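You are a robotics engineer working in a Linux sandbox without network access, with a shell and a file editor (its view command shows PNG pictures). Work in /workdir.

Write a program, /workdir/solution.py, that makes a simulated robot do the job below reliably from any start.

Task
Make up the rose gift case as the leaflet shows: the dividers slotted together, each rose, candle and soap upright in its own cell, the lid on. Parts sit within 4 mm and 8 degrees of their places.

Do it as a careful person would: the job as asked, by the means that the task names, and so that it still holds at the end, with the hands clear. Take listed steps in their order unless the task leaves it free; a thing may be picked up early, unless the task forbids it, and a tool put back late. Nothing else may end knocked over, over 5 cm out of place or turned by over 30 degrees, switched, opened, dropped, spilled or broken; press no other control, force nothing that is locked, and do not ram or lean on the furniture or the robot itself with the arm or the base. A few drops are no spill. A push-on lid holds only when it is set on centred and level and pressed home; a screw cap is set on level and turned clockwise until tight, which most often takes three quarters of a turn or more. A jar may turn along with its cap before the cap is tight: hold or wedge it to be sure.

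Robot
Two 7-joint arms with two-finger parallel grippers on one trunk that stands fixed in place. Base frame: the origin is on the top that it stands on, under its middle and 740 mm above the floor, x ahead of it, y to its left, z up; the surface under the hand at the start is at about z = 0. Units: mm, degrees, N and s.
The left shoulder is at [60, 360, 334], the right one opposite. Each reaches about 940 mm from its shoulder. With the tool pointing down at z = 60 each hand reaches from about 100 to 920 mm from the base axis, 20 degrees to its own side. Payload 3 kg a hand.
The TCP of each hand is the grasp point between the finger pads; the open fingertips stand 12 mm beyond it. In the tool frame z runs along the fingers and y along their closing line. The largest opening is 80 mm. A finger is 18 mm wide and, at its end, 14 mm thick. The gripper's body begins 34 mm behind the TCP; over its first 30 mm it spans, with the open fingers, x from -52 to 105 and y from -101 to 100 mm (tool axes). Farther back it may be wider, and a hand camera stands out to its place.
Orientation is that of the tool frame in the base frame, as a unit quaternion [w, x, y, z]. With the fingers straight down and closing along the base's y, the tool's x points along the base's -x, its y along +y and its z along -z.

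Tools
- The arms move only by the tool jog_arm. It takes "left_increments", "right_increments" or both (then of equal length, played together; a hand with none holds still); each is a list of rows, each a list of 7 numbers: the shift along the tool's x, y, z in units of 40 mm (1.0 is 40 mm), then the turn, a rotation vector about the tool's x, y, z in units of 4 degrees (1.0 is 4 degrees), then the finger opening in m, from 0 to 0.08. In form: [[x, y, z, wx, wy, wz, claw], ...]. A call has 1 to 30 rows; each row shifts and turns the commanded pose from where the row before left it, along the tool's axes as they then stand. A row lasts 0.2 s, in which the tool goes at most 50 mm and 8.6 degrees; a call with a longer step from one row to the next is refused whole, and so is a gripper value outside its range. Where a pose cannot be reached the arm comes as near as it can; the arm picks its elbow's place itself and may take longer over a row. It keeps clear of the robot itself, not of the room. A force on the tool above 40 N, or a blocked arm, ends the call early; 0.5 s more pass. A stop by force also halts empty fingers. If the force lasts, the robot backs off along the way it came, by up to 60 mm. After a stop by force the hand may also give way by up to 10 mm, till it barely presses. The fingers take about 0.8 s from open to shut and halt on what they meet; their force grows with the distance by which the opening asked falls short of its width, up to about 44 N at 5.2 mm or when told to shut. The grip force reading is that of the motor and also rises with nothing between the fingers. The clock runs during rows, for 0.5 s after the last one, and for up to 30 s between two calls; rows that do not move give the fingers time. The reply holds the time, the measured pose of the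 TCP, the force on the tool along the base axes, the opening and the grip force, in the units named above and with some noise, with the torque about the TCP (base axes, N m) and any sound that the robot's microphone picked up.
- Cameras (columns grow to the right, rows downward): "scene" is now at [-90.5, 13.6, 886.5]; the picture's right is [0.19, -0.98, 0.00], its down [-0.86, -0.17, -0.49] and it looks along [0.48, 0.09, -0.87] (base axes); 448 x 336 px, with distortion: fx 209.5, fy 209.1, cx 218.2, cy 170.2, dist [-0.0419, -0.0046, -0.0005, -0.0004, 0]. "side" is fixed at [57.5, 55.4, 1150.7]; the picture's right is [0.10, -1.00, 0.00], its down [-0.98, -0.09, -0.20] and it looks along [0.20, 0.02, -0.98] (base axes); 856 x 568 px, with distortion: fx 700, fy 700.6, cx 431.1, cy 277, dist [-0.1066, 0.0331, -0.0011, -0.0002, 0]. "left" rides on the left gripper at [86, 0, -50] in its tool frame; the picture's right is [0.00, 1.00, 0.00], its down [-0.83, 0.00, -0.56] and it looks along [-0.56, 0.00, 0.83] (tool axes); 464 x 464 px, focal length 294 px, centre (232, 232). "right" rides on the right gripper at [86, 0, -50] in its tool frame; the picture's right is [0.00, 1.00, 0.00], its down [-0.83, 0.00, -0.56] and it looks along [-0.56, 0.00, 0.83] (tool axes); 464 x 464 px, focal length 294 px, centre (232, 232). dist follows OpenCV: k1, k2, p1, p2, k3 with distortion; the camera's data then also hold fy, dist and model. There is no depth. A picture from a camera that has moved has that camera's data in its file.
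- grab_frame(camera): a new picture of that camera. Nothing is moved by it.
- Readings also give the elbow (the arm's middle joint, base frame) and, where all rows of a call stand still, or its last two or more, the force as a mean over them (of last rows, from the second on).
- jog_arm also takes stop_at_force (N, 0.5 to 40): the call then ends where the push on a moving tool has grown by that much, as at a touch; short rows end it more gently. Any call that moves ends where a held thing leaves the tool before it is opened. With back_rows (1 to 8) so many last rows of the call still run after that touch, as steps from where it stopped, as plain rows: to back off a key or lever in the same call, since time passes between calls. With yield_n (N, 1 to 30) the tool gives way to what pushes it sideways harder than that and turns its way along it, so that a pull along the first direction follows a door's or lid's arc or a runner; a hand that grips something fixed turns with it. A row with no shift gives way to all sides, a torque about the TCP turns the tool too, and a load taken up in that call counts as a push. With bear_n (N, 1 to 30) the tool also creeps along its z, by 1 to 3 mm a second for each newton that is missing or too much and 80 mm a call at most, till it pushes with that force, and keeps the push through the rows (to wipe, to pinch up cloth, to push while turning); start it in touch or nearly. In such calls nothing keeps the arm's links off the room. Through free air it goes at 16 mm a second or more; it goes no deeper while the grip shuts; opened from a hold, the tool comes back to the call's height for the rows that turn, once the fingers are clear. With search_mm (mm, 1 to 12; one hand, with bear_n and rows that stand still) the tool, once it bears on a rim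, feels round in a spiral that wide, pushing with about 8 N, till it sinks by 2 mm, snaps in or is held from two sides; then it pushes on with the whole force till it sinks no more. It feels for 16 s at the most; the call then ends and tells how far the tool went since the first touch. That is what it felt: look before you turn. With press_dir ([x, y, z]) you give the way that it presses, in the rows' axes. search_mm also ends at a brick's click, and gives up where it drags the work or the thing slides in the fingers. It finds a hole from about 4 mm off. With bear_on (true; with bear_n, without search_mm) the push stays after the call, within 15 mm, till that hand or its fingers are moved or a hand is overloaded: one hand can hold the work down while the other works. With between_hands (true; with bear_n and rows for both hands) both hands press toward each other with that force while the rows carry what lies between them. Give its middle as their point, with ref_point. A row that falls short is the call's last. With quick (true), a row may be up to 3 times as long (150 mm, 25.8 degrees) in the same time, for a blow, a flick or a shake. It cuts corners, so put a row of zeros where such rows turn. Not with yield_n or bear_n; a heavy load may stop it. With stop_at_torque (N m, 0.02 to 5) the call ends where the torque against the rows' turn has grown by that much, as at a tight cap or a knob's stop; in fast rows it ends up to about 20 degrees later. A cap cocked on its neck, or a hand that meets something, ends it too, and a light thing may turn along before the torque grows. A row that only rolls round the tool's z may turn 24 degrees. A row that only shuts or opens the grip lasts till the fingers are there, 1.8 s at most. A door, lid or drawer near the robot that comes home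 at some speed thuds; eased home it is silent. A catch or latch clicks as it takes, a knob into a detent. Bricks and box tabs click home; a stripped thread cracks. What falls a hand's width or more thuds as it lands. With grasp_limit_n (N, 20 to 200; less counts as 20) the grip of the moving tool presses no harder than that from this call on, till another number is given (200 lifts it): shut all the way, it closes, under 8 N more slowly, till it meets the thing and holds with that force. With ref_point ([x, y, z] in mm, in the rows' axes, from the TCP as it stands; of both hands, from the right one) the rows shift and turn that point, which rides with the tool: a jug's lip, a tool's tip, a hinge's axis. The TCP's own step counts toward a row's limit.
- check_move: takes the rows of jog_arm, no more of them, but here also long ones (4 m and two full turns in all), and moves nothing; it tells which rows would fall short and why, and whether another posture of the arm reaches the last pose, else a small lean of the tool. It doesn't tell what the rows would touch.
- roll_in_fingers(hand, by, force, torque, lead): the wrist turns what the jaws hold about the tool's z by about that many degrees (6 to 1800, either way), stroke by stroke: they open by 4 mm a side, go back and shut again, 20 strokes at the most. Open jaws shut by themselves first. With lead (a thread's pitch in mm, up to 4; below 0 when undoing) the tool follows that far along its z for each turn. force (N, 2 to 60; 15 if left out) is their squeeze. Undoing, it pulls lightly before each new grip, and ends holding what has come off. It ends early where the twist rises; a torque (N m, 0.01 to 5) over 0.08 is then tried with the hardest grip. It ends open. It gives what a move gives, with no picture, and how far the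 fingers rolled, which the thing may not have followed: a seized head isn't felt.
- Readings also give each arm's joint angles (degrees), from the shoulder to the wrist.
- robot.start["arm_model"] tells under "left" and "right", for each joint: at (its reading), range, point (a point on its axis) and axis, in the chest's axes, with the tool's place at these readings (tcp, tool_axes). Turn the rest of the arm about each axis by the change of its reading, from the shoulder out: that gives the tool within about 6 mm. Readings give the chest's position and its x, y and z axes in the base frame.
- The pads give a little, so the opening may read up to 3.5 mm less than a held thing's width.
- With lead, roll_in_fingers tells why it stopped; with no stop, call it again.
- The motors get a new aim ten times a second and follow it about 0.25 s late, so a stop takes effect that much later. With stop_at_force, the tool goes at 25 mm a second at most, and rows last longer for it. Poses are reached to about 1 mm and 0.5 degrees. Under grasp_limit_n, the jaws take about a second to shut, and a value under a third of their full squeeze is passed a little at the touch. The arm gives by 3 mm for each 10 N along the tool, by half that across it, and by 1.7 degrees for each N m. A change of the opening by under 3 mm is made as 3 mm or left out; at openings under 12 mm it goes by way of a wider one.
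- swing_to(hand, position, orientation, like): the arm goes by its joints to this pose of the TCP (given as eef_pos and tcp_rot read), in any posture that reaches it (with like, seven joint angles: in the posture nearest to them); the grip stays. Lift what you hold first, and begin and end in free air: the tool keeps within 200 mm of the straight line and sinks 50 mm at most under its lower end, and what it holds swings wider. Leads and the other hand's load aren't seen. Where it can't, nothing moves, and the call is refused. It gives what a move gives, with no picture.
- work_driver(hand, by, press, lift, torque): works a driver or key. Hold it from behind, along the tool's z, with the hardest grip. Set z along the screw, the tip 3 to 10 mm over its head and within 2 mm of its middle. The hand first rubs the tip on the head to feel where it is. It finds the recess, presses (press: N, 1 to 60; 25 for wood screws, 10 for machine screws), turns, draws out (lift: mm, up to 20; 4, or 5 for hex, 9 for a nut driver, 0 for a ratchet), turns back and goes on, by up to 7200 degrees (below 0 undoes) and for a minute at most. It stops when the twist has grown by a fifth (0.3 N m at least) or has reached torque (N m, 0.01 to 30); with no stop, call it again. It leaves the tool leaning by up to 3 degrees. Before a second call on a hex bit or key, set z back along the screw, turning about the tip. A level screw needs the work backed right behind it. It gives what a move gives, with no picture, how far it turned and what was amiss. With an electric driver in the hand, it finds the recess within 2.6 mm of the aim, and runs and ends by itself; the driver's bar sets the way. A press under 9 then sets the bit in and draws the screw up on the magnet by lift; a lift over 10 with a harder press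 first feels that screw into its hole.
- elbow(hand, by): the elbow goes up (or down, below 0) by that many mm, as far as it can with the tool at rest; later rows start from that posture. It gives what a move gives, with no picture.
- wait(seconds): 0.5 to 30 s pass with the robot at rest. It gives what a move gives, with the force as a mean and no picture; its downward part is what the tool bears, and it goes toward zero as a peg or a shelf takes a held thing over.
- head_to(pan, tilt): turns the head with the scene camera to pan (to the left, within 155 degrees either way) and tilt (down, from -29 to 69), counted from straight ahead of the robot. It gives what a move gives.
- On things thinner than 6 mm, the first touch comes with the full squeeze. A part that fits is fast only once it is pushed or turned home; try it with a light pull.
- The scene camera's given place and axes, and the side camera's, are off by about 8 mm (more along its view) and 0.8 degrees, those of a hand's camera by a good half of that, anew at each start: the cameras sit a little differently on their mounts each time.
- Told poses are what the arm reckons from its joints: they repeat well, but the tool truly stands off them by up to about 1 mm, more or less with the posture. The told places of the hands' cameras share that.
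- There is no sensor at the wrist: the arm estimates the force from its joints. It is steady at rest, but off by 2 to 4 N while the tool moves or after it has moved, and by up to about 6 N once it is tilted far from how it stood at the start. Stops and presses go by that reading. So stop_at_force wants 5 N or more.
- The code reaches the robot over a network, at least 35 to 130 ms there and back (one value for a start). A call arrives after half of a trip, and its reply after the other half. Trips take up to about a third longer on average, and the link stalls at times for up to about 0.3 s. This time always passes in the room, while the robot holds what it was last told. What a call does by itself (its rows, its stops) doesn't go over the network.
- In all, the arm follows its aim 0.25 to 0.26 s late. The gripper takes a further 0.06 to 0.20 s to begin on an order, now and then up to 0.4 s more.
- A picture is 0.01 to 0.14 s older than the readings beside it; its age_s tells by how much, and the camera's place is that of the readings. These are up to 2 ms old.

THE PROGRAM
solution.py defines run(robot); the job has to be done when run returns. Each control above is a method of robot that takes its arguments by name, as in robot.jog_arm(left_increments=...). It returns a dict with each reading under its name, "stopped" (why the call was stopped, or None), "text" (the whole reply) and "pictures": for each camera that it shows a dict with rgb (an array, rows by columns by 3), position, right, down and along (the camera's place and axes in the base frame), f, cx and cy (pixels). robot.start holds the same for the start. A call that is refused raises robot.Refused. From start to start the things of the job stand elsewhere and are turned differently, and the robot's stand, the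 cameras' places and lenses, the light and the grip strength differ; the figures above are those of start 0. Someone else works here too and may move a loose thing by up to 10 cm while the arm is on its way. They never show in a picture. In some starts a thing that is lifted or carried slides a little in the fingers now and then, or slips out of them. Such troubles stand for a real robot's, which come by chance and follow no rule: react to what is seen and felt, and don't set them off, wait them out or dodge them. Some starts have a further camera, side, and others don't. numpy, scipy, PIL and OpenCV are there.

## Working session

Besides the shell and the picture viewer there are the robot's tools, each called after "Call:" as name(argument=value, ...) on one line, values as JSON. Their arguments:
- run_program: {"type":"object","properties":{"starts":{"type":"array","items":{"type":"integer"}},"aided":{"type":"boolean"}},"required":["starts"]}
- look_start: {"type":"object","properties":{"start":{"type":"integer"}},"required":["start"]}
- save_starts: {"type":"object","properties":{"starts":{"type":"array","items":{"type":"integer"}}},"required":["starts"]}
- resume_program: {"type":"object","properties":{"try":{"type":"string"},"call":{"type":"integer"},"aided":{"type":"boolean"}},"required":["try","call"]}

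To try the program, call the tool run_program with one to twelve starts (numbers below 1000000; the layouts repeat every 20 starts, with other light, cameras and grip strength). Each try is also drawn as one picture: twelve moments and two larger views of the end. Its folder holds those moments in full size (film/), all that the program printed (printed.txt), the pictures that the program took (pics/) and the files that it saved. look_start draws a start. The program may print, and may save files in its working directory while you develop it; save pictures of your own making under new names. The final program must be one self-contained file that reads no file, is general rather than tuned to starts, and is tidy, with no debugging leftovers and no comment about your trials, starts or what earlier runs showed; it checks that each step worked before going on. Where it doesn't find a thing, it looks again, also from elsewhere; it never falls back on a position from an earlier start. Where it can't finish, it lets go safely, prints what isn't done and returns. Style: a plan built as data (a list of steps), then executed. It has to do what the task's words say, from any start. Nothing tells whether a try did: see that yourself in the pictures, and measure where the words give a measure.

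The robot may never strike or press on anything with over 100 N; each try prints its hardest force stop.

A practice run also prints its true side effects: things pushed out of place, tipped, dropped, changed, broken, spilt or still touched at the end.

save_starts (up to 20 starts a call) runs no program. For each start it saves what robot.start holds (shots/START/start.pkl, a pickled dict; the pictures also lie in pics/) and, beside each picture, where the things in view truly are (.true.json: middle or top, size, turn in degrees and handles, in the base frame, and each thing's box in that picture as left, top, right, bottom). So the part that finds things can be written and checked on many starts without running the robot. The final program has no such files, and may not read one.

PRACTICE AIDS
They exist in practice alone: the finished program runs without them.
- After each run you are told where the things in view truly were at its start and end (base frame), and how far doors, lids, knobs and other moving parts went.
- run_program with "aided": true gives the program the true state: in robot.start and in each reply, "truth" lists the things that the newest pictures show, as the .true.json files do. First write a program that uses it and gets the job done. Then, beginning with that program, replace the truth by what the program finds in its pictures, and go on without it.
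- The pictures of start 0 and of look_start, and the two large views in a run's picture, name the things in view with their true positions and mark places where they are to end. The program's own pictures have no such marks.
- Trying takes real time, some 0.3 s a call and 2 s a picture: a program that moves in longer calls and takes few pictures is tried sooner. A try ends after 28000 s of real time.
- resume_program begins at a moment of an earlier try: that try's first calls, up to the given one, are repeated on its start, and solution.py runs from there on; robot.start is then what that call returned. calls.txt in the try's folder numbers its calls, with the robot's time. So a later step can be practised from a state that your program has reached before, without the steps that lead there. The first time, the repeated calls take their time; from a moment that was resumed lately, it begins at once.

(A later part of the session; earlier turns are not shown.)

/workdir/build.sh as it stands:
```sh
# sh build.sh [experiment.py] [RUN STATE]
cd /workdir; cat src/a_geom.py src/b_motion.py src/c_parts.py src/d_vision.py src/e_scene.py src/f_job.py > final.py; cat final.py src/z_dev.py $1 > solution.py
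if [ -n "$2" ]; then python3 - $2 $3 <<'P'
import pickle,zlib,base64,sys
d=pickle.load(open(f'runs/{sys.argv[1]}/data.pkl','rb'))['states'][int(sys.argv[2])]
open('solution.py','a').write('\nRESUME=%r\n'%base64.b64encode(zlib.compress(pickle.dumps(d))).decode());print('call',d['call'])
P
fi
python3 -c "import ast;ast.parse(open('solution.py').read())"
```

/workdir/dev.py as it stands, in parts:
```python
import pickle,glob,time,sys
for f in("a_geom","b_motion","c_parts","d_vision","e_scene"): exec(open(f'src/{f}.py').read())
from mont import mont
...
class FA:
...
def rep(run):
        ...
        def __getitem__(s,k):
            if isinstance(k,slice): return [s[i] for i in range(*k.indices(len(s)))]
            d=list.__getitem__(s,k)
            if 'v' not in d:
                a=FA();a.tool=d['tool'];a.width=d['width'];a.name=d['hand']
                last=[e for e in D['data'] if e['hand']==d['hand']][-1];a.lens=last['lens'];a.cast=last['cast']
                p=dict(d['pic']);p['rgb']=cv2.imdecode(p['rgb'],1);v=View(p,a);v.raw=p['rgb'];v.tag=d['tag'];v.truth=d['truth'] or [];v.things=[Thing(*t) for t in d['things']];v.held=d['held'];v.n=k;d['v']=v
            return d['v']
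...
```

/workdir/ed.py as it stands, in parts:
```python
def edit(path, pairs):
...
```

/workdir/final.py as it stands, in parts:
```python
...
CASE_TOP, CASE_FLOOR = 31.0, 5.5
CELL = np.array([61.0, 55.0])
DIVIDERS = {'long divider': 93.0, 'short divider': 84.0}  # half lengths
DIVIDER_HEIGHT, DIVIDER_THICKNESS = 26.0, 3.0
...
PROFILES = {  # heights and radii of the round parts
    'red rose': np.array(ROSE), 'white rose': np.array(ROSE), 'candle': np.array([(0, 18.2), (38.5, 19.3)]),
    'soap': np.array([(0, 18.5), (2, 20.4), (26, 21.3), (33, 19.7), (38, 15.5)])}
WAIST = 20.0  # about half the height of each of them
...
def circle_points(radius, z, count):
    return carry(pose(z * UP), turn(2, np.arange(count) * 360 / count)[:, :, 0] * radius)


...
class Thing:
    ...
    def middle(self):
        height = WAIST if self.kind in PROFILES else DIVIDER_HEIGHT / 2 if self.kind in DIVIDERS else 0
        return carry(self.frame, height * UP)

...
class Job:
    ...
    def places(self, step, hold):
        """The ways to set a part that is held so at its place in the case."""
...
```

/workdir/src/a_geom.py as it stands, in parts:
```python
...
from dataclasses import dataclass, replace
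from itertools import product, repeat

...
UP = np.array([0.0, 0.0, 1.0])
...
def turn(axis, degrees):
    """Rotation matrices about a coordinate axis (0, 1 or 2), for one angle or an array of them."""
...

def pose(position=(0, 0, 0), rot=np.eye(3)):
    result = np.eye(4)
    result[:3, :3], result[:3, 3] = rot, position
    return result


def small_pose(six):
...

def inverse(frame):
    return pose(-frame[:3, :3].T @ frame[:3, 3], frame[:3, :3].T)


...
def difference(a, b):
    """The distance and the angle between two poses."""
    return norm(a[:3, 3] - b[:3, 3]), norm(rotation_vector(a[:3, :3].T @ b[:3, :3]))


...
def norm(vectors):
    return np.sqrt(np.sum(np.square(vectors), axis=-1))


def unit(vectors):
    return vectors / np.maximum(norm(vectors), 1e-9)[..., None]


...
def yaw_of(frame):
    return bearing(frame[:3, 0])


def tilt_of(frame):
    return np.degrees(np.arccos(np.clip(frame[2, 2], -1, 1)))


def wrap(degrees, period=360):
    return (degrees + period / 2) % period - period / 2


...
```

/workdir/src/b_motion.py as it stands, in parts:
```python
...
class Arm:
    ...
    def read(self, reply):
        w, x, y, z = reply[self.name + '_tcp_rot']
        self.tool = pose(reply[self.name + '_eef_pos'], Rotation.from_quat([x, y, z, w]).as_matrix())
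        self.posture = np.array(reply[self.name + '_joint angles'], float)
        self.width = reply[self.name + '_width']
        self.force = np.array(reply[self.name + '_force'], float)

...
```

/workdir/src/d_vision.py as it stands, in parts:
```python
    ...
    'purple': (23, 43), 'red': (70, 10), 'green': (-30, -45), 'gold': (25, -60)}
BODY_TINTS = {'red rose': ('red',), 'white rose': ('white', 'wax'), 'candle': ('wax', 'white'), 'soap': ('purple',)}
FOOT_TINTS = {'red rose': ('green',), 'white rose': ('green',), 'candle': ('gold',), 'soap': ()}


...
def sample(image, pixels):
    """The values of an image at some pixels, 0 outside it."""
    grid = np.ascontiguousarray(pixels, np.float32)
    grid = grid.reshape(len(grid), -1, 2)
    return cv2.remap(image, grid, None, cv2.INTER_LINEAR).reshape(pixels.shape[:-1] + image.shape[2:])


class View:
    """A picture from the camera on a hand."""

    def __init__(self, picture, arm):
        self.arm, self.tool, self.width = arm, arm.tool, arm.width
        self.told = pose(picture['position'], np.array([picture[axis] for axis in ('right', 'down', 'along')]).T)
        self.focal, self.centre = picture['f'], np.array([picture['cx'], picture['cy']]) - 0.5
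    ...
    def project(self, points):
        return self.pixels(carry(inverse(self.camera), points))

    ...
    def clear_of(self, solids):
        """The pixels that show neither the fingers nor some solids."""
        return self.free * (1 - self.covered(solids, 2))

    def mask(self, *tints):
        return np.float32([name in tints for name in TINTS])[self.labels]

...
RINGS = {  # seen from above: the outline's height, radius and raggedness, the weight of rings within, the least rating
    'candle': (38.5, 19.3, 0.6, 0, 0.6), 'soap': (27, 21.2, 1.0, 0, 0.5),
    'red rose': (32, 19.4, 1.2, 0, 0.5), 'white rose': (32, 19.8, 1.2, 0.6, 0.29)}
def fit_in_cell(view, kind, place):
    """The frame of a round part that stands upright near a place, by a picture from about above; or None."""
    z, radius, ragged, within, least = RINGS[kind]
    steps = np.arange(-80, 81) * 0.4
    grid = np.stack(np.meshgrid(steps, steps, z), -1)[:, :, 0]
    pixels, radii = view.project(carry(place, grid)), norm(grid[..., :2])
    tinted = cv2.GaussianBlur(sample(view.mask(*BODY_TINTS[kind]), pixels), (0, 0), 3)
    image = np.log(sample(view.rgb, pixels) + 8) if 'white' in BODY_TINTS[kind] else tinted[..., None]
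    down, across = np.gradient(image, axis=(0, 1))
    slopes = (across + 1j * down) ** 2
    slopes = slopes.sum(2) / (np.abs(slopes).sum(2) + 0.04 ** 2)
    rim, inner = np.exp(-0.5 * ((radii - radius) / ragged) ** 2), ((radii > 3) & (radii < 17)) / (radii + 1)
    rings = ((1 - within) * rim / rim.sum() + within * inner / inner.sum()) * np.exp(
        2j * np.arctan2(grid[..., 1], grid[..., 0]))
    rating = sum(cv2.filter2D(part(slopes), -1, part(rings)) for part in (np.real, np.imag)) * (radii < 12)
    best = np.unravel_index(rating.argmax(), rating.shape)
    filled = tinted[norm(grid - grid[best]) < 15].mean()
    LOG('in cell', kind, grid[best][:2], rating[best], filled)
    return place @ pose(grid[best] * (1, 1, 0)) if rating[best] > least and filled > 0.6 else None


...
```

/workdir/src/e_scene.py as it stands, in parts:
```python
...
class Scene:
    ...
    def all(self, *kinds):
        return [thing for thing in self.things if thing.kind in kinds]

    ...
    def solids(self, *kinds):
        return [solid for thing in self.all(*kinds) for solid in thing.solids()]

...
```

View /workdir/v/a.png

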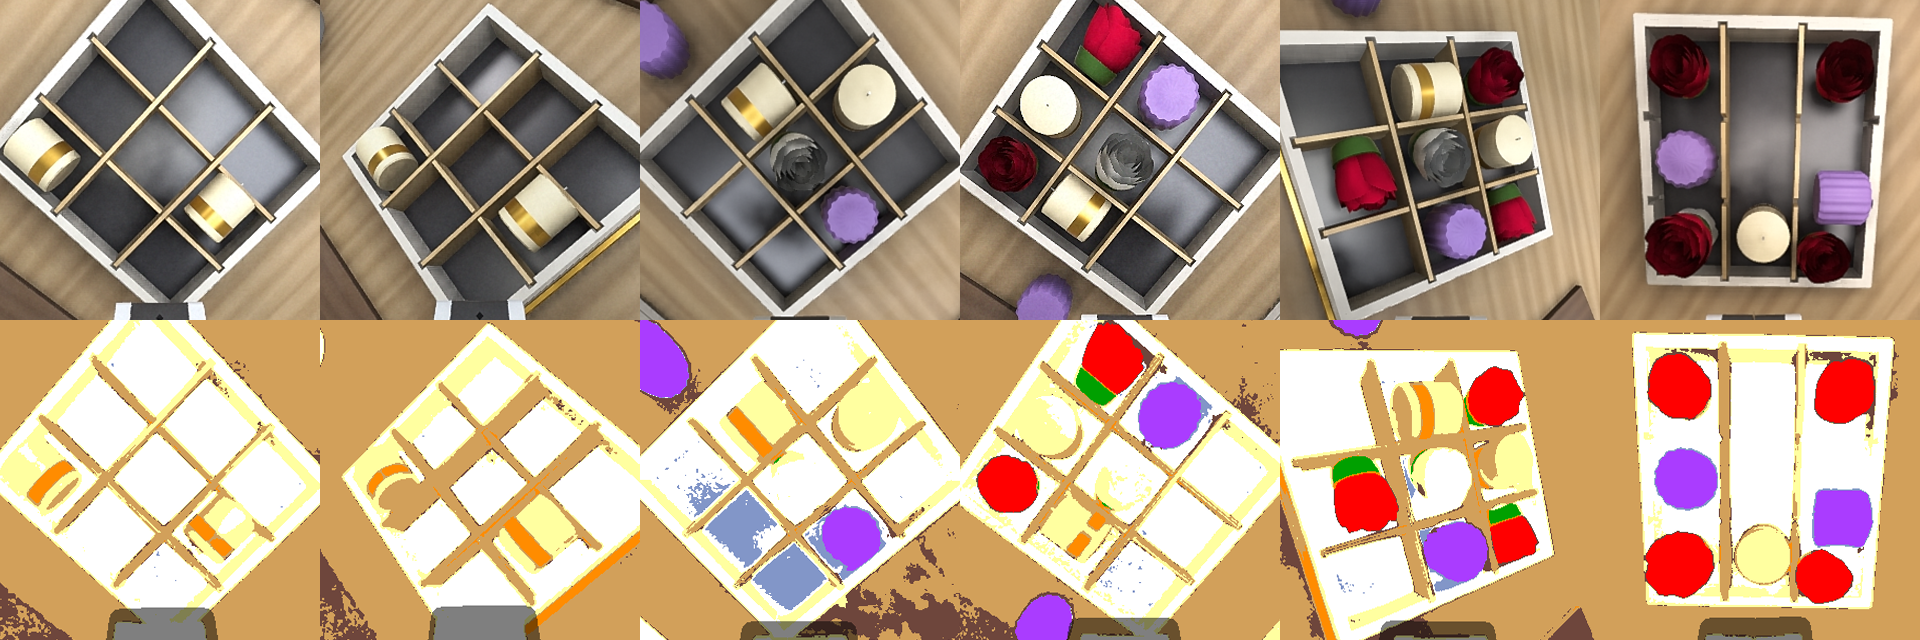

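```bash
cd /workdir && cat > /tmp/e.py <<'E'
exec(open('ed.py').read())
edit('src/a_geom.py',[("from itertools import product, repeat","from itertools import permutations, product, repeat"),
("""def pose(position=(0, 0, 0), rot=np.eye(3)):
    result = np.eye(4)
    result[:3, :3], result[:3, 3] = rot, position
    return result
""","""def pose(position=(0, 0, 0), rot=np.eye(3)):
    \"\"\"A pose, or an array of poses from arrays of positions and rotations.\"\"\"
    result = np.tile(np.eye(4), np.broadcast_shapes(np.shape(position)[:-1], np.shape(rot)[:-2]) + (1, 1))
    result[..., :3, :3], result[..., :3, 3] = rot, position
    return result
"""),
("""def inverse(frame):""","""def about(point, change):
    \"\"\"A change of pose, or an array of them, made about a point instead of the origin.\"\"\"
    return pose(point) @ change @ pose(np.negative(point))


def inverse(frame):"""),
])
edit('src/d_vision.py',[
("""BODY_TINTS = {'red rose': ('red',), 'white rose': ('white', 'wax'), 'candle': ('wax', 'white'), 'soap': ('purple',)}
FOOT_TINTS = {'red rose': ('green',), 'white rose': ('green',), 'candle': ('gold',), 'soap': ()}
""","""BODY_TINTS = {'red rose': ('red',), 'white rose': ('white', 'wax'), 'candle': ('wax', 'white'), 'soap': ('purple',),
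              **dict.fromkeys(DIVIDERS, ('wood',))}
FOOT_TINTS = {'red rose': ('green',), 'white rose': ('green',), 'candle': ('gold',), 'soap': (),
              **dict.fromkeys(DIVIDERS, ())}
"""),
("""    grid = np.ascontiguousarray(pixels, np.float32)
    grid = grid.reshape(len(grid), -1, 2)
    return cv2.remap(image, grid, None, cv2.INTER_LINEAR).reshape(pixels.shape[:-1] + image.shape[2:])
""","""    grid = np.ascontiguousarray(pixels, np.float32)
    grid = grid.reshape(len(grid), -1, 2)
    return cv2.remap(image, grid, None, cv2.INTER_LINEAR).reshape(pixels.shape[:-1] + image.shape[2:])


def edge_field(image, faint=0.04):
    \"\"\"For each pixel, twice the angle of the slope there, as a complex number whose size is near 1 at a clear edge.\"\"\"
    down, across = np.gradient(image, axis=(0, 1))
    slopes = (across + 1j * down) ** 2
    return slopes.sum(2) / (np.abs(slopes).sum(2) + faint ** 2)
"""),
("""    down, across = np.gradient(image, axis=(0, 1))
    slopes = (across + 1j * down) ** 2
    slopes = slopes.sum(2) / (np.abs(slopes).sum(2) + 0.04 ** 2)
    rim,""","""    slopes = edge_field(image)
    rim,"""),
])
E
python3 /tmp/e.py; cat > src/d2_fallen.py <<'E'


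# ---------------------------------------------------------------- finding a part that has fallen

class Clues:
    """What some pictures show of a kind of part past some solids: its tints, and the edges beside them."""

    def __init__(self, views, kind, hidden):
        self.views, self.images = views, []
        for view in views:
            field = edge_field(np.log(view.rgb + 8), 0.05)
            body, foot = view.mask(*BODY_TINTS[kind]), view.mask(*FOOT_TINTS[kind])
            field *= cv2.dilate(body + foot, np.ones((5, 5), np.uint8))
            layers = np.dstack([field.real, field.imag, body, foot, np.ones_like(body)])
            self.images.append(np.float32(layers * view.clear_of(hidden)[..., None]))

    def at(self, points, directions):
        """For rows of points: how much an edge runs there in some directions, and the body's and the foot's tint."""
        total = 0
        for view, image in zip(self.views, self.images):
            pixels = view.project(points)
            across = unit(view.project(points + directions) - pixels) @ [1j, -1]
            values = sample(image, pixels)
            values[..., 1] = ((values[..., 0] - 1j * values[..., 1]) * across ** 2).real
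            total = total + values[..., 1:]
        return total[..., :3] / np.maximum(total[..., 3:], 0.7 * len(self.views))

    def rate(self, pattern, frames):
        """How well a pattern agrees with the pictures in each of some frames."""
        ratings = []
        for some in np.array_split(frames, len(frames) // 2000 + 1):
            rots = some[:, :3, :3].transpose(0, 2, 1)
            found = self.at(pattern[:, :3] @ rots + some[:, None, :3, 3], pattern[:, 3:6] @ rots)
            ratings.append((found * pattern[:, 6:]).sum((1, 2)))
        return np.concatenate(ratings)

    def climb(self, pattern, frame, spread):
        """The best frame near some frame, with its rating; `spread` is the size of the first steps."""
        random = np.random.default_rng(0)
        for scale in np.geomspace(1, 0.1, 10):
            steps = random.normal(0, scale, (150, 6)) * spread * (random.random((150, 6)) < 0.5)
            turns = Rotation.from_rotvec(steps[:, 3:], degrees=True).as_matrix()
            frames = np.vstack([[frame], frame @ about(pattern[:, :3].mean(0), pose(steps[:, :3], turns))])
            ratings = self.rate(pattern, frames)
            frame = frames[ratings.argmax()]
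        return ratings.max(), frame


def traits(xs, ys, zs, along=UP, edge=0.0, body=0.0, foot=0.0):
    """Rows of a pattern: a grid of points, the direction of an edge there, and what each clue counts for in all."""
    points = np.array(list(product(xs, ys, zs)), float)
    return np.c_[points, np.tile([*along, *np.divide([edge, body, foot], len(points))], (len(points), 1))]


def divider_pattern(kind):
    half, faces, lengthwise = DIVIDERS[kind], np.array([-0.5, 0.5]) * DIVIDER_THICKNESS, (1, 0, 0)
    slots, slotted, whole = ((CELL[0], (16, 21), (5, 10)) if kind == 'long divider' else (CELL[1], (5, 10), (16, 21)))
    slots = np.add.outer([-slots / 2, slots / 2], faces).ravel()
    return np.vstack([
        traits(np.linspace(5 - half, half - 5, 10), faces, (0, DIVIDER_HEIGHT), lengthwise, edge=0.6),
        traits((-half - 6, half + 6), faces, (0, DIVIDER_HEIGHT), lengthwise, edge=-0.15),
        traits((-half, half), (0,), (6, 13, 20), edge=0.2),
        traits(slots, (0,), slotted, edge=0.2), traits(slots, (0,), whole, edge=-0.1),
        traits((10 - half, -50, 0, 50, half - 10), (0,), (7, 19), lengthwise, edge=-0.15, body=0.1)])


def straight_edges(view):
    """The long straight edges in a picture, each as the lines of sight to its two ends."""
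    gray = np.uint8(np.clip(80 * np.log(view.rgb + 8).mean(2) - 200, 0, 255))
    ends = cv2.createLineSegmentDetector().detect(gray)[0].reshape(-1, 2, 2)
    ends = ends[norm(ends[:, 0] - ends[:, 1]) > 30]
    return np.insert((ends - view.centre) / view.focal, 2, 1, axis=2) @ view.camera[:3, :3].T


def low_lines(clues, count=30):
    """Frames whose x axes lie along the straight edges, low and about level, that several pictures agree on."""
    lines = []
    for (first, sights), (second, others) in permutations([(view, straight_edges(view)) for view in clues.views], 2):
        normals = np.cross(others[:, 0], others[:, 1])
        depths = normals @ (second.eye - first.eye) / (sights @ normals.T + 1e-9)
        lines.append((first.eye + depths[..., None] * sights[:, :, None]).transpose(0, 2, 1, 3).reshape(-1, 2, 3))
    lines = np.vstack(lines)
    spans = lines[:, 1] - lines[:, 0]
    lines = lines[(np.abs(lines[..., 2] - 35) < 38).all(1) & (np.abs(unit(spans)[:, 2]) < 0.45) & (norm(spans) < 195)]
    middles, along, frames = lines.mean(1), unit(lines[:, 1] - lines[:, 0]), []
    ratings = clues.at(np.linspace(lines[:, 0], lines[:, 1], 10, axis=1), along[:, None])[..., 0].mean(1)
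    while len(frames) < count and ratings.max() > 0.4:
        k = ratings.argmax()
        across = unit(np.cross(UP, along[k]))
        frames.append(pose(middles[k], np.c_[along[k], across, np.cross(along[k], across)]))
        ratings[(norm(np.cross(lines - middles[k], along[k])).max(1) < 3) & (norm(middles - middles[k]) < 90)] = 0
    return frames


def spot_fallen_divider(views, kind, hidden):
    """The likeliest frames of a divider that may stand, lean or lie anyhow, with their ratings, the best first."""
    clues, pattern, guesses = Clues(views, kind, hidden), divider_pattern(kind), []
    around = np.array([pose((shift, 0, 0), turn(0, roll)) @ pose(-z * UP)
                       for shift, roll, z in product(range(-78, 80, 4), range(0, 360, 10), (0, DIVIDER_HEIGHT))])
    for line in low_lines(clues):
        frames = line @ around
        frames = frames[(frames @ (0, 0, DIVIDER_HEIGHT / 2, 1))[:, 2] > -2]
        ratings = clues.rate(pattern, frames)
        guesses.append((ratings.max(), frames[ratings.argmax()]))
    turned = about(DIVIDER_HEIGHT / 2 * UP, pose(rot=turn(0, np.array([0, 180]))))
    return top_rated([clues.climb(pattern, frame, [2, 1.5, 1.5, 5, 1, 1])
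                      for _, guess in top_rated(guesses)[:6] for frame in guess @ turned])


def top_rated(pairs):
    return sorted(pairs, key=lambda pair: -pair[0])


def lying_pattern(kind):
    """A round part as it shows from the side, along its y axis."""
    heights, radii = PROFILES[kind].T
    band = (9, 13) if kind == 'candle' else (3, 8)
    rows = [traits((side * np.interp(z, heights, radii),), (0,), (z,), edge=0.04)
            for side in (-1, 1) for z in np.linspace(3, heights[-1] - 4, 6)]
    rows.append(traits((-10, -3, 3, 10), (0,), heights[[0, -1]], (1, 0, 0), edge=0.22))
    rows.append(traits((-12, 0, 12), (0,), (22, 28, 34), body=0.15, foot=-0.15))
    rows.append(traits((-9, 0, 9), (0,), band, body=0.15 * (kind == 'soap'), foot=0.3))
    return np.vstack(rows)


def standing_pattern(kind):
    """A round part as it shows from above."""
    z, radius = RINGS[kind][:2]
    rows = [traits((x,), (y,), (z,), (-y / radius, x / radius, 0), edge=0.7 / 20)
            for x, y, _ in circle_points(radius, 0, 20)]
    return np.vstack(rows + [traits((-10, 0, 10), (-10, 0, 10), (z,), body=0.3)])


def spot_fallen_round(view, kind, places, hidden):
    """The likeliest frames of a round part at some places in or on the case, with their ratings, the best first."""
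    clues, found = Clues([view], kind, hidden), []
    lying = turn(2, np.arange(0, 360, 20)) @ turn(0, 90)
    for pattern, rots, spread in ((lying_pattern(kind), lying, [2, 2, 2, 0, 8, 0]),
                                  (standing_pattern(kind), np.eye(3)[None], [2, 2, 2, 0, 0, 0])):
        for foot in (CASE_FLOOR, CASE_TOP):
            frames = (pose(places[:, None] + (foot + WAIST) * UP, rots) @ pose(-WAIST * UP)).reshape(-1, 4, 4)
            found.append(clues.climb(pattern, frames[clues.rate(pattern, frames).argmax()], spread))
    return top_rated(found)
E
sed -i 's#src/d_vision.py src/e_scene.py#src/d_vision.py src/d2_fallen.py src/e_scene.py#' build.sh; sed -i 's/"d_vision","e_scene"/"d_vision","d2_fallen","e_scene"/' dev.py
cat > t16.py <<'E'
exec(open('dev.py').read())
for s in eval(sys.argv[1]):
    A=rep(f'013_start{s}');ks=[k for k in range(len(A)) if 'looks' in list.__getitem__(A,k)['tag']]
    for n,kind in enumerate(['long divider','short divider']*2):
        V=[A[k] for k in ks[4*n:4*n+4]];t0=time.time()
        R=spot_fallen_divider(V,kind,solids(V[0],*DIVIDERS))
        T=[t for v in V for t in v.truth if t['name']==kind]
        print(s,n,kind[:5],round(time.time()-t0,1),end=' ');last=[]
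        for r,f in R:
            th=Thing(kind,f);t=min(T,key=lambda t:norm(t['centre']-th.middle()))
            if any(difference(f,l)[0]<3 for l in last) or len(last)>2: continue
            last.append(f)
            print('|',round(r,2),(th.middle()-t['centre']).round().astype(int),round(wrap(yaw_of(f)-t['yaw'],180)),round(tilt_of(f)),t['tilt'],end=' ')
        print()
E
python3 t16.py '(0,3)' > /tmp/o1 & python3 t16.py '(6,7)' > /tmp/o2; wait; cat /tmp/o1 /tmp/o2
```

```text
0 0 long  6.7 | 0.58 [1 0 0] 0 11 11 | 0.47 [2 7 0] 1 168 11 | 0.47 [ 1 -7  4] 0 12 11 
0 1 short 6.0 | 0.8 [0 0 2] 0 142 145 | 0.51 [0 1 2] 0 42 145 | 0.5 [ 0 -2 -1] 0 42 145 
0 2 long  4.9 | 0.46 [ 32 -28 -37] -85 5 11 | 0.46 [ 33 -29 -41] -84 3 11 | 0.44 [170 -17 -20] 64 30 0 
0 3 short 5.4 | 0.78 [-1  1  3] 1 140 145 | 0.68 [-1 -1 -1] 0 138 145 | 0.6 [ 1  0 -1] 0 5 0 
3 0 long  6.8 | 0.91 [0 0 1] 0 90 90 | 0.63 [0 0 1] 0 90 90 | 0.4 [227  -3 -21] -29 91 90 
3 1 short 6.5 | 0.97 [ 0 -1  1] 0 97 99 | 0.67 [-1 -1  1] 0 84 99 | 0.58 [ 4  2 -1] 0 84 99 
3 2 long  5.2 | 0.87 [0 0 1] -1 85 86 | 0.72 [0 0 1] -1 94 90 | 0.65 [22 -2  2] -87 85 90 
3 3 short 5.5 | 0.73 [0 0 0] -1 102 99 | 0.52 [ 0 58  5] -58 93 99 | 0.52 [-5 60  8] -59 89 99 
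6 0 long  6.7 | 0.56 [ 0  1 -3] -1 6 5 | 0.54 [ 3 -7  0] -1 3 5 | 0.53 [ 0  1 -7] 0 173 5 
6 1 short 6.3 | 0.62 [-2  1 -7] 0 6 0 | 0.56 [-2  2  4] -1 173 0 | 0.55 [-2  2  5] -1 5 0 
6 2 long  5.1 | 0.81 [1 1 1] -1 91 89 | 0.5 [0 2 2] 0 89 89 | 0.49 [ 13 116  -6] 11 36 89 
6 3 short 5.2 | 0.95 [-1  0  2] -1 95 98 | 0.64 [-1  0  2] -1 85 98 | 0.59 [-66  54   2] -86 91 98 
7 0 long  5.3 | 0.91 [ 0 -1  0] 0 98 102 | 0.62 [ 0 -2  0] 0 81 102 | 0.59 [0 1 2] 1 84 102 
7 1 short 5.6 | 0.67 [1 1 0] 0 5 0 | 0.6 [-1  1 -6] 0 7 0 | 0.6 [ 0  2 -1] 0 176 0 
7 2 long  6.5 | 0.9 [0 0 1] 0 92 90 | 0.81 [0 0 3] 0 97 90 | 0.6 [121  -2  43] -5 169 102 
7 3 short 5.9 | 0.63 [-65 138 -29] 83 94 11 | 0.61 [-71 138 -28] 83 87 11 | 0.61 [0 1 1] 0 12 11 
```

```bash
cd /workdir && ls && wc -l src/* && cat build.sh && cat src/a_geom.py
```

```text
build.sh
dev.py
dev_case.py
e1.py
e2.py
e3.py
e4.py
e5.py
e6.py
e7.py
ed.py
feas.py
final.py
kin_test.py
lg.sh
lib0.py
mont.py
off.py
p1.py
par.sh
pics
runs
sets.py
sh.py
shots
show.py
solution.py
src
src_012
start0
t1.py
t10.py
t11.py
t12.py
t13.py
t14.py
t15.py
t16.py
t2.py
t3.py
t4.py
t5.py
t6.py
t7.py
t8.py
t9.py
t_dbg.py
t_exh.py
t_plan.py
t_plan2.py
t_sur.py
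truth.py
v
x
   272 src/a_geom.py
   391 src/b_motion.py
    73 src/c_parts.py
    74 src/collect.py
   143 src/d2_fallen.py
   540 src/d_vision.py
   287 src/e_scene.py
   472 src/f_job.py
    27 src/probe.py
    76 src/z_dev.py
  2355 total
# sh build.sh [experiment.py] [RUN STATE]
cd /workdir; cat src/a_geom.py src/b_motion.py src/c_parts.py src/d_vision.py src/d2_fallen.py src/e_scene.py src/f_job.py > final.py; cat final.py src/z_dev.py $1 > solution.py
if [ -n "$2" ]; then python3 - $2 $3 <<'P'
import pickle,zlib,base64,sys
d=pickle.load(open(f'runs/{sys.argv[1]}/data.pkl','rb'))['states'][int(sys.argv[2])]
open('solution.py','a').write('\nRESUME=%r\n'%base64.b64encode(zlib.compress(pickle.dumps(d))).decode());print('call',d['call'])
P
fi
python3 -c "import ast;ast.parse(open('solution.py').read())"
"""Makes up the rose gift case with two arms, seeing through the cameras on their hands.

Lengths are in mm. Angles are in degrees unless a name or a comment says otherwise.
A pose is a 4 x 4 matrix in the base frame.
"""
from contextlib import suppress
from dataclasses import dataclass, replace
from itertools import permutations, product, repeat

import cv2
import numpy as np
from scipy.spatial import cKDTree
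from scipy.spatial.transform import Rotation

UP = np.array([0.0, 0.0, 1.0])
CAMERA = np.array([86.0, 0.0, -50.0])  # in the tool's frame


class Trouble(Exception):
    """A step did not work out; it may be tried again after a new look."""


# ---------------------------------------------------------------- geometry

def turn(axis, degrees):
    """Rotation matrices about a coordinate axis (0, 1 or 2), for one angle or an array of them."""
    angle = np.radians(degrees)
    i, j = (axis + 1) % 3, (axis + 2) % 3
    rot = np.zeros(np.shape(angle) + (3, 3))
    rot[..., axis, axis] = 1
    rot[..., i, i] = rot[..., j, j] = np.cos(angle)
    rot[..., j, i] = np.sin(angle)
    rot[..., i, j] = -np.sin(angle)
    return rot


def pose(position=(0, 0, 0), rot=np.eye(3)):
    """A pose, or an array of poses from arrays of positions and rotations."""
    result = np.tile(np.eye(4), np.broadcast_shapes(np.shape(position)[:-1], np.shape(rot)[:-2]) + (1, 1))
    result[..., :3, :3], result[..., :3, 3] = rot, position
    return result


def small_pose(six):
    """A pose from a shift and a rotation vector in degrees."""
    return pose(six[:3], cv2.Rodrigues(np.radians(np.asarray(six[3:6], float)))[0])


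def about(point, change):
    """A change of pose, or an array of them, made about a point instead of the origin."""
    return pose(point) @ change @ pose(np.negative(point))


def inverse(frame):
    return pose(-frame[:3, :3].T @ frame[:3, 3], frame[:3, :3].T)


def carry(frame, points):
    """Points given in a frame, as seen from outside it."""
    return np.asarray(points, float) @ frame[:3, :3].T + frame[:3, 3]


def shifted(frame, by):
    return pose(frame[:3, 3] + by, frame[:3, :3])


def rotation_vector(rot):
    return Rotation.from_matrix(rot).as_rotvec(degrees=True)


def difference(a, b):
    """The distance and the angle between two poses."""
    return norm(a[:3, 3] - b[:3, 3]), norm(rotation_vector(a[:3, :3].T @ b[:3, :3]))


def between(a, b, share):
    rot = small_pose([0, 0, 0, *share * rotation_vector(a[:3, :3].T @ b[:3, :3])])[:3, :3]
    return pose(a[:3, 3] + share * (b[:3, 3] - a[:3, 3]), a[:3, :3] @ rot)


def norm(vectors):
    return np.sqrt(np.sum(np.square(vectors), axis=-1))


def unit(vectors):
    return vectors / np.maximum(norm(vectors), 1e-9)[..., None]


def bearing(vector):
    return np.degrees(np.arctan2(vector[1], vector[0]))


def yaw_of(frame):
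    return bearing(frame[:3, 0])


def tilt_of(frame):
    return np.degrees(np.arccos(np.clip(frame[2, 2], -1, 1)))


def wrap(degrees, period=360):
    return (degrees + period / 2) % period - period / 2


def pointing_down(yaw, pitch=0.0):
    """The tool pointing down, its camera facing `yaw`; a pitch above 0 raises the camera's side."""
    return turn(2, yaw) @ np.diag([-1.0, 1.0, -1.0]) @ turn(1, pitch)


def facing(eye, target, yaw):
    """The tool's pose with its camera at `eye`, turned toward `yaw`, and `target` in sight clear of the fingers."""
    sight = unit(np.subtract(target, eye))
    across = turn(2, yaw)[:, 1]
    across = unit(across - (across @ sight) * sight)
    rot = np.c_[np.cross(across, sight), across, sight] @ turn(1, 24)
    return pose(eye - rot @ CAMERA, rot)


def line_points(start, end, spacing):
    return np.linspace(start, end, int(np.ceil(norm(np.subtract(end, start)) / spacing)) + 1)


def corners(half, z=0.0):
    """The corners of a level rectangle, counter-clockwise."""
    return np.array([(half[0] * i, half[1] * j, z) for i, j in ((1, -1), (1, 1), (-1, 1), (-1, -1))], float)


def ring_points(half, z, spacing):
    ends = corners(half, z)
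    return np.vstack([line_points(ends[k - 1], ends[k], spacing)[1:] for k in range(4)])


def sheet_points(half, z, spacing):
    xs, ys = (line_points([-h], [h], spacing)[:, 0] for h in half)
    return np.array([(x, y, z) for x in xs for y in ys])


def as_balls(points, radius=0.0):
    points = np.atleast_2d(points)
    return np.c_[points, np.broadcast_to(radius, len(points))]


def box_gaps(boxes, points):
    """The distance of each point from the nearest of some boxes, given by their opposite corners."""
    excess = np.abs(points[..., None, :] - boxes.mean(1)) - (boxes[:, 1] - boxes[:, 0]) / 2
    return (norm(np.maximum(excess, 0)) + np.minimum(excess.max(-1), 0)).min(-1)


def boxes_around(points, size=60.0):
    """Boxes of at most about that size that together hold some points."""
    cells = np.unique((points - points.min(0)) // size, axis=0, return_inverse=True)[1].ravel()
    return np.array([(points[cells == k].min(0), points[cells == k].max(0)) for k in range(cells.max() + 1)])


def box_corners(boxes):
    picks = np.array(list(product((0, 1), repeat=3)))
    return np.asarray(boxes)[:, picks, np.arange(3)].reshape(-1, 3)


# ---------------------------------------------------------------- the shape of the robot

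LINKS = [(0, 0, 0), (0, 0, -90), (0, 316, 90), (82.5, 0, 90), (-82.5, 384, -90), (0, 0, 90), (88, 0, 90)]
WRIST_TO_TCP = 207.0
LINK_BALLS = [  # link (0 is the foot, seen from the shoulder), middle in that link, radius
    (0, 0, 0, -314, 72), (0, 0, 0, -260, 63), (0, 0, 0, -205, 57), (0, -75, 0, -285, 75),
    (1, 0, -75, 0, 58), (1, 0, -30, 0, 60), (1, 0, -35, -65, 60), (1, 0, -10, -120, 58), (1, 0, 0, -165, 56),
    (2, 0, 0, 30, 60), (2, 0, 0, 75, 58), (2, 0, -65, 35, 60), (2, 0, -120, 10, 58), (2, 0, -170, 0, 56),
    (3, 0, 0, -100, 57), (3, 25, 20, -55, 55), (3, 82, 62, 0, 53), (3, 82, 20, 0, 53),
    (4, 0, 0, 20, 53), (4, 0, 0, 62, 53), (4, -45, 45, 25, 55), (4, -82, 95, 0, 57),
    (5, 0, 0, -225, 56), (5, 0, 35, -180, 48), (5, 0, 70, -130, 38), (5, 0, 85, -75, 40),
    (5, 0, 82, 0, 50), (5, 0, 35, 0, 48),
    (6, 0, 0, 10, 48), (6, 45, 10, 0, 48), (6, 88, 38, 0, 46), (6, 88, -10, 0, 46),
    (7, 0, 0, 75, 46),
]
BALL_LINK = np.array([ball[0] for ball in LINK_BALLS])
BALL_MIDDLE = np.array([ball[1:4] for ball in LINK_BALLS], float)
BALL_RADIUS = np.array([ball[4] for ball in LINK_BALLS], float)
HAND_BOXES = np.array([  # body, camera and back plate, by opposite corners in the tool frame
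    ((-24, -98, -50), (24, 98, -34)), ((-30, -102, -60), (30, 102, -42)), ((-33, -103, -135), (33, 103, -60)),
    ((33, -20, -105), (115, 20, -52)), ((-52, -25, -90), (-33, 25, -46))], float)
FINGERTIP = 12.0
MAST = as_balls(line_points((0, 0, 0), (-90, 0, 900), 60), 70)
COLUMNS = np.vstack([as_balls(line_points((60, y, 70), (60, y, 330), 45), 98) for y in (-360, 360)])  # barred to hands


def finger_boxes(opening):
    half = opening / 2
    one = np.array([((-9, half, -8), (9, half + 14, FINGERTIP)), ((-11, half + 3, -20), (11, half + 19, -8)),
                    ((-11, half + 8, -34), (11, half + 26, -20))], float)
    return np.vstack([one, np.sort(one * [1, -1, 1], axis=1)])


class Chain:
    """The kinematics of one arm. A posture is its seven joint readings."""

    def __init__(self, model, chest):
        self.sign = np.sign(model['axis'][0][2])
        self.shoulder = np.add(chest, model['point'][0])
        self.low, self.high = np.array(model['range'], float).T

    def frames(self, postures):
        """Axes and origins of the foot, the seven links and the tool."""
        s = self.sign
        angles = np.atleast_2d(postures) * [s, 1, s, -1, s, -1, s] + [0, 0, 0, 0, 0, 180, 180]
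        rots = [np.tile(np.eye(3), (len(angles), 1, 1))]
        origins = [np.tile(self.shoulder, (len(angles), 1))]
        for (across, along, twist), angle in zip(LINKS, angles.T):
            origins.append(origins[-1] + rots[-1] @ (turn(0, twist) @ [across, 0, along]))
            rots.append(rots[-1] @ turn(0, twist) @ turn(2, angle))
        origins.append(origins[-1] + WRIST_TO_TCP * rots[-1][:, :, 2])
        return np.stack(rots + rots[-1:], 1), np.stack(origins, 1)

    def tool(self, posture):
        rots, origins = self.frames(posture)
        return pose(origins[0, -1], rots[0, -1])

    def balls(self, rots, origins):
        return origins[:, BALL_LINK] + np.einsum('nbij,bj->nbi', rots[:, BALL_LINK], BALL_MIDDLE)

    def room_in_joints(self, postures):
        return np.minimum(postures - self.low, self.high - postures).min(-1)

    def postures(self, tool, step=5.0):
        """All postures that reach a pose, with the last joint taken in steps."""
        s = self.sign
        last = np.arange(self.low[6] + 3, self.high[6] - 2, step)
        rot6 = tool[:3, :3] @ turn(2, -s * last - 180) @ turn(0, -90)
        wrist = tool[:3, 3] - WRIST_TO_TCP * tool[:3, 2] - LINKS[6][0] * rot6[:, :, 0]
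        back6 = np.einsum('nji,nj->ni', rot6, self.shoulder - wrist)
        bend, upper, fore = LINKS[3][0], LINKS[2][1], LINKS[4][1]
        a, b = np.hypot(bend, upper), np.hypot(bend, fore)
        cosine = (a * a + b * b - norm(back6) ** 2) / (2 * a * b)
        q4 = np.degrees(np.arccos(np.clip(cosine, -1, 1)) - np.pi
                        - np.arctan2(bend, upper) - np.arctan2(bend, fore))
        back4 = turn(2, -q4) @ np.array([-bend, -upper, 0]) - [-bend, fore, 0]
        sine = back6[:, 2] / back4[:, 0]
        valid = (np.abs(cosine) < 1) & (np.abs(sine) < 1)
        first = np.degrees(np.arcsin(np.clip(sine, -1, 1)))
        found = []
        for q5, side in product((first, 180 - first), (1, -1)):
            q6 = np.degrees(np.arctan2(back4[:, 1], back4[:, 0] * np.cos(np.radians(q5)))
                            - np.arctan2(back6[:, 1], back6[:, 0]))
            forearm = turn(0, 90) @ turn(2, q4) @ turn(0, -90) @ turn(2, q5) @ turn(0, 90) @ turn(2, q6)
            rot3 = rot6 @ forearm.transpose(0, 2, 1)
            q1 = np.degrees(np.arctan2(side * rot3[:, 1, 2], side * rot3[:, 0, 2]))
            q2 = np.degrees(side * np.arccos(np.clip(rot3[:, 2, 2], -1, 1)))
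            q3 = np.degrees(np.arctan2(side * rot3[:, 2, 1], -side * rot3[:, 2, 0]))
            found.append(np.stack([s * q1, q2, s * q3, -q4, s * wrap(q5), wrap(110 - q6) + 70, last], 1)[valid])
        found = np.vstack(found)
        return found[self.room_in_joints(found) > 2]

    def follow(self, posture, tools):
        """The postures along a list of nearby poses, each by the least change; None if one is out of reach."""
        signs = np.array([self.sign, 1, self.sign, -1, self.sign, -1, self.sign])
        posture, result = np.array(posture, float), []
        for tool in tools:
            for _ in range(8):
                rots, origins = (each[0] for each in self.frames(posture))
                error = np.r_[(tool[:3, 3] - origins[-1]) / 300,
                              cv2.Rodrigues(tool[:3, :3] @ rots[-1].T)[0].ravel()]
                if norm(error) < 2e-3:
                    break
                axes = rots[1:8, :, 2] * signs[:, None]
                jacobian = np.c_[np.cross(axes, origins[-1] - origins[1:8]) / 300, axes].T
                room = np.minimum(posture - self.low, self.high - posture)
                weighted = jacobian * np.clip(room / 15, 0.02, 1)
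                change = weighted.T @ np.linalg.solve(weighted @ jacobian.T + 1e-4 * np.eye(6), error)
                posture = np.clip(posture + np.degrees(change), self.low + 1, self.high - 1)
            else:
                return None
            result.append(posture)
        return np.array(result)
```

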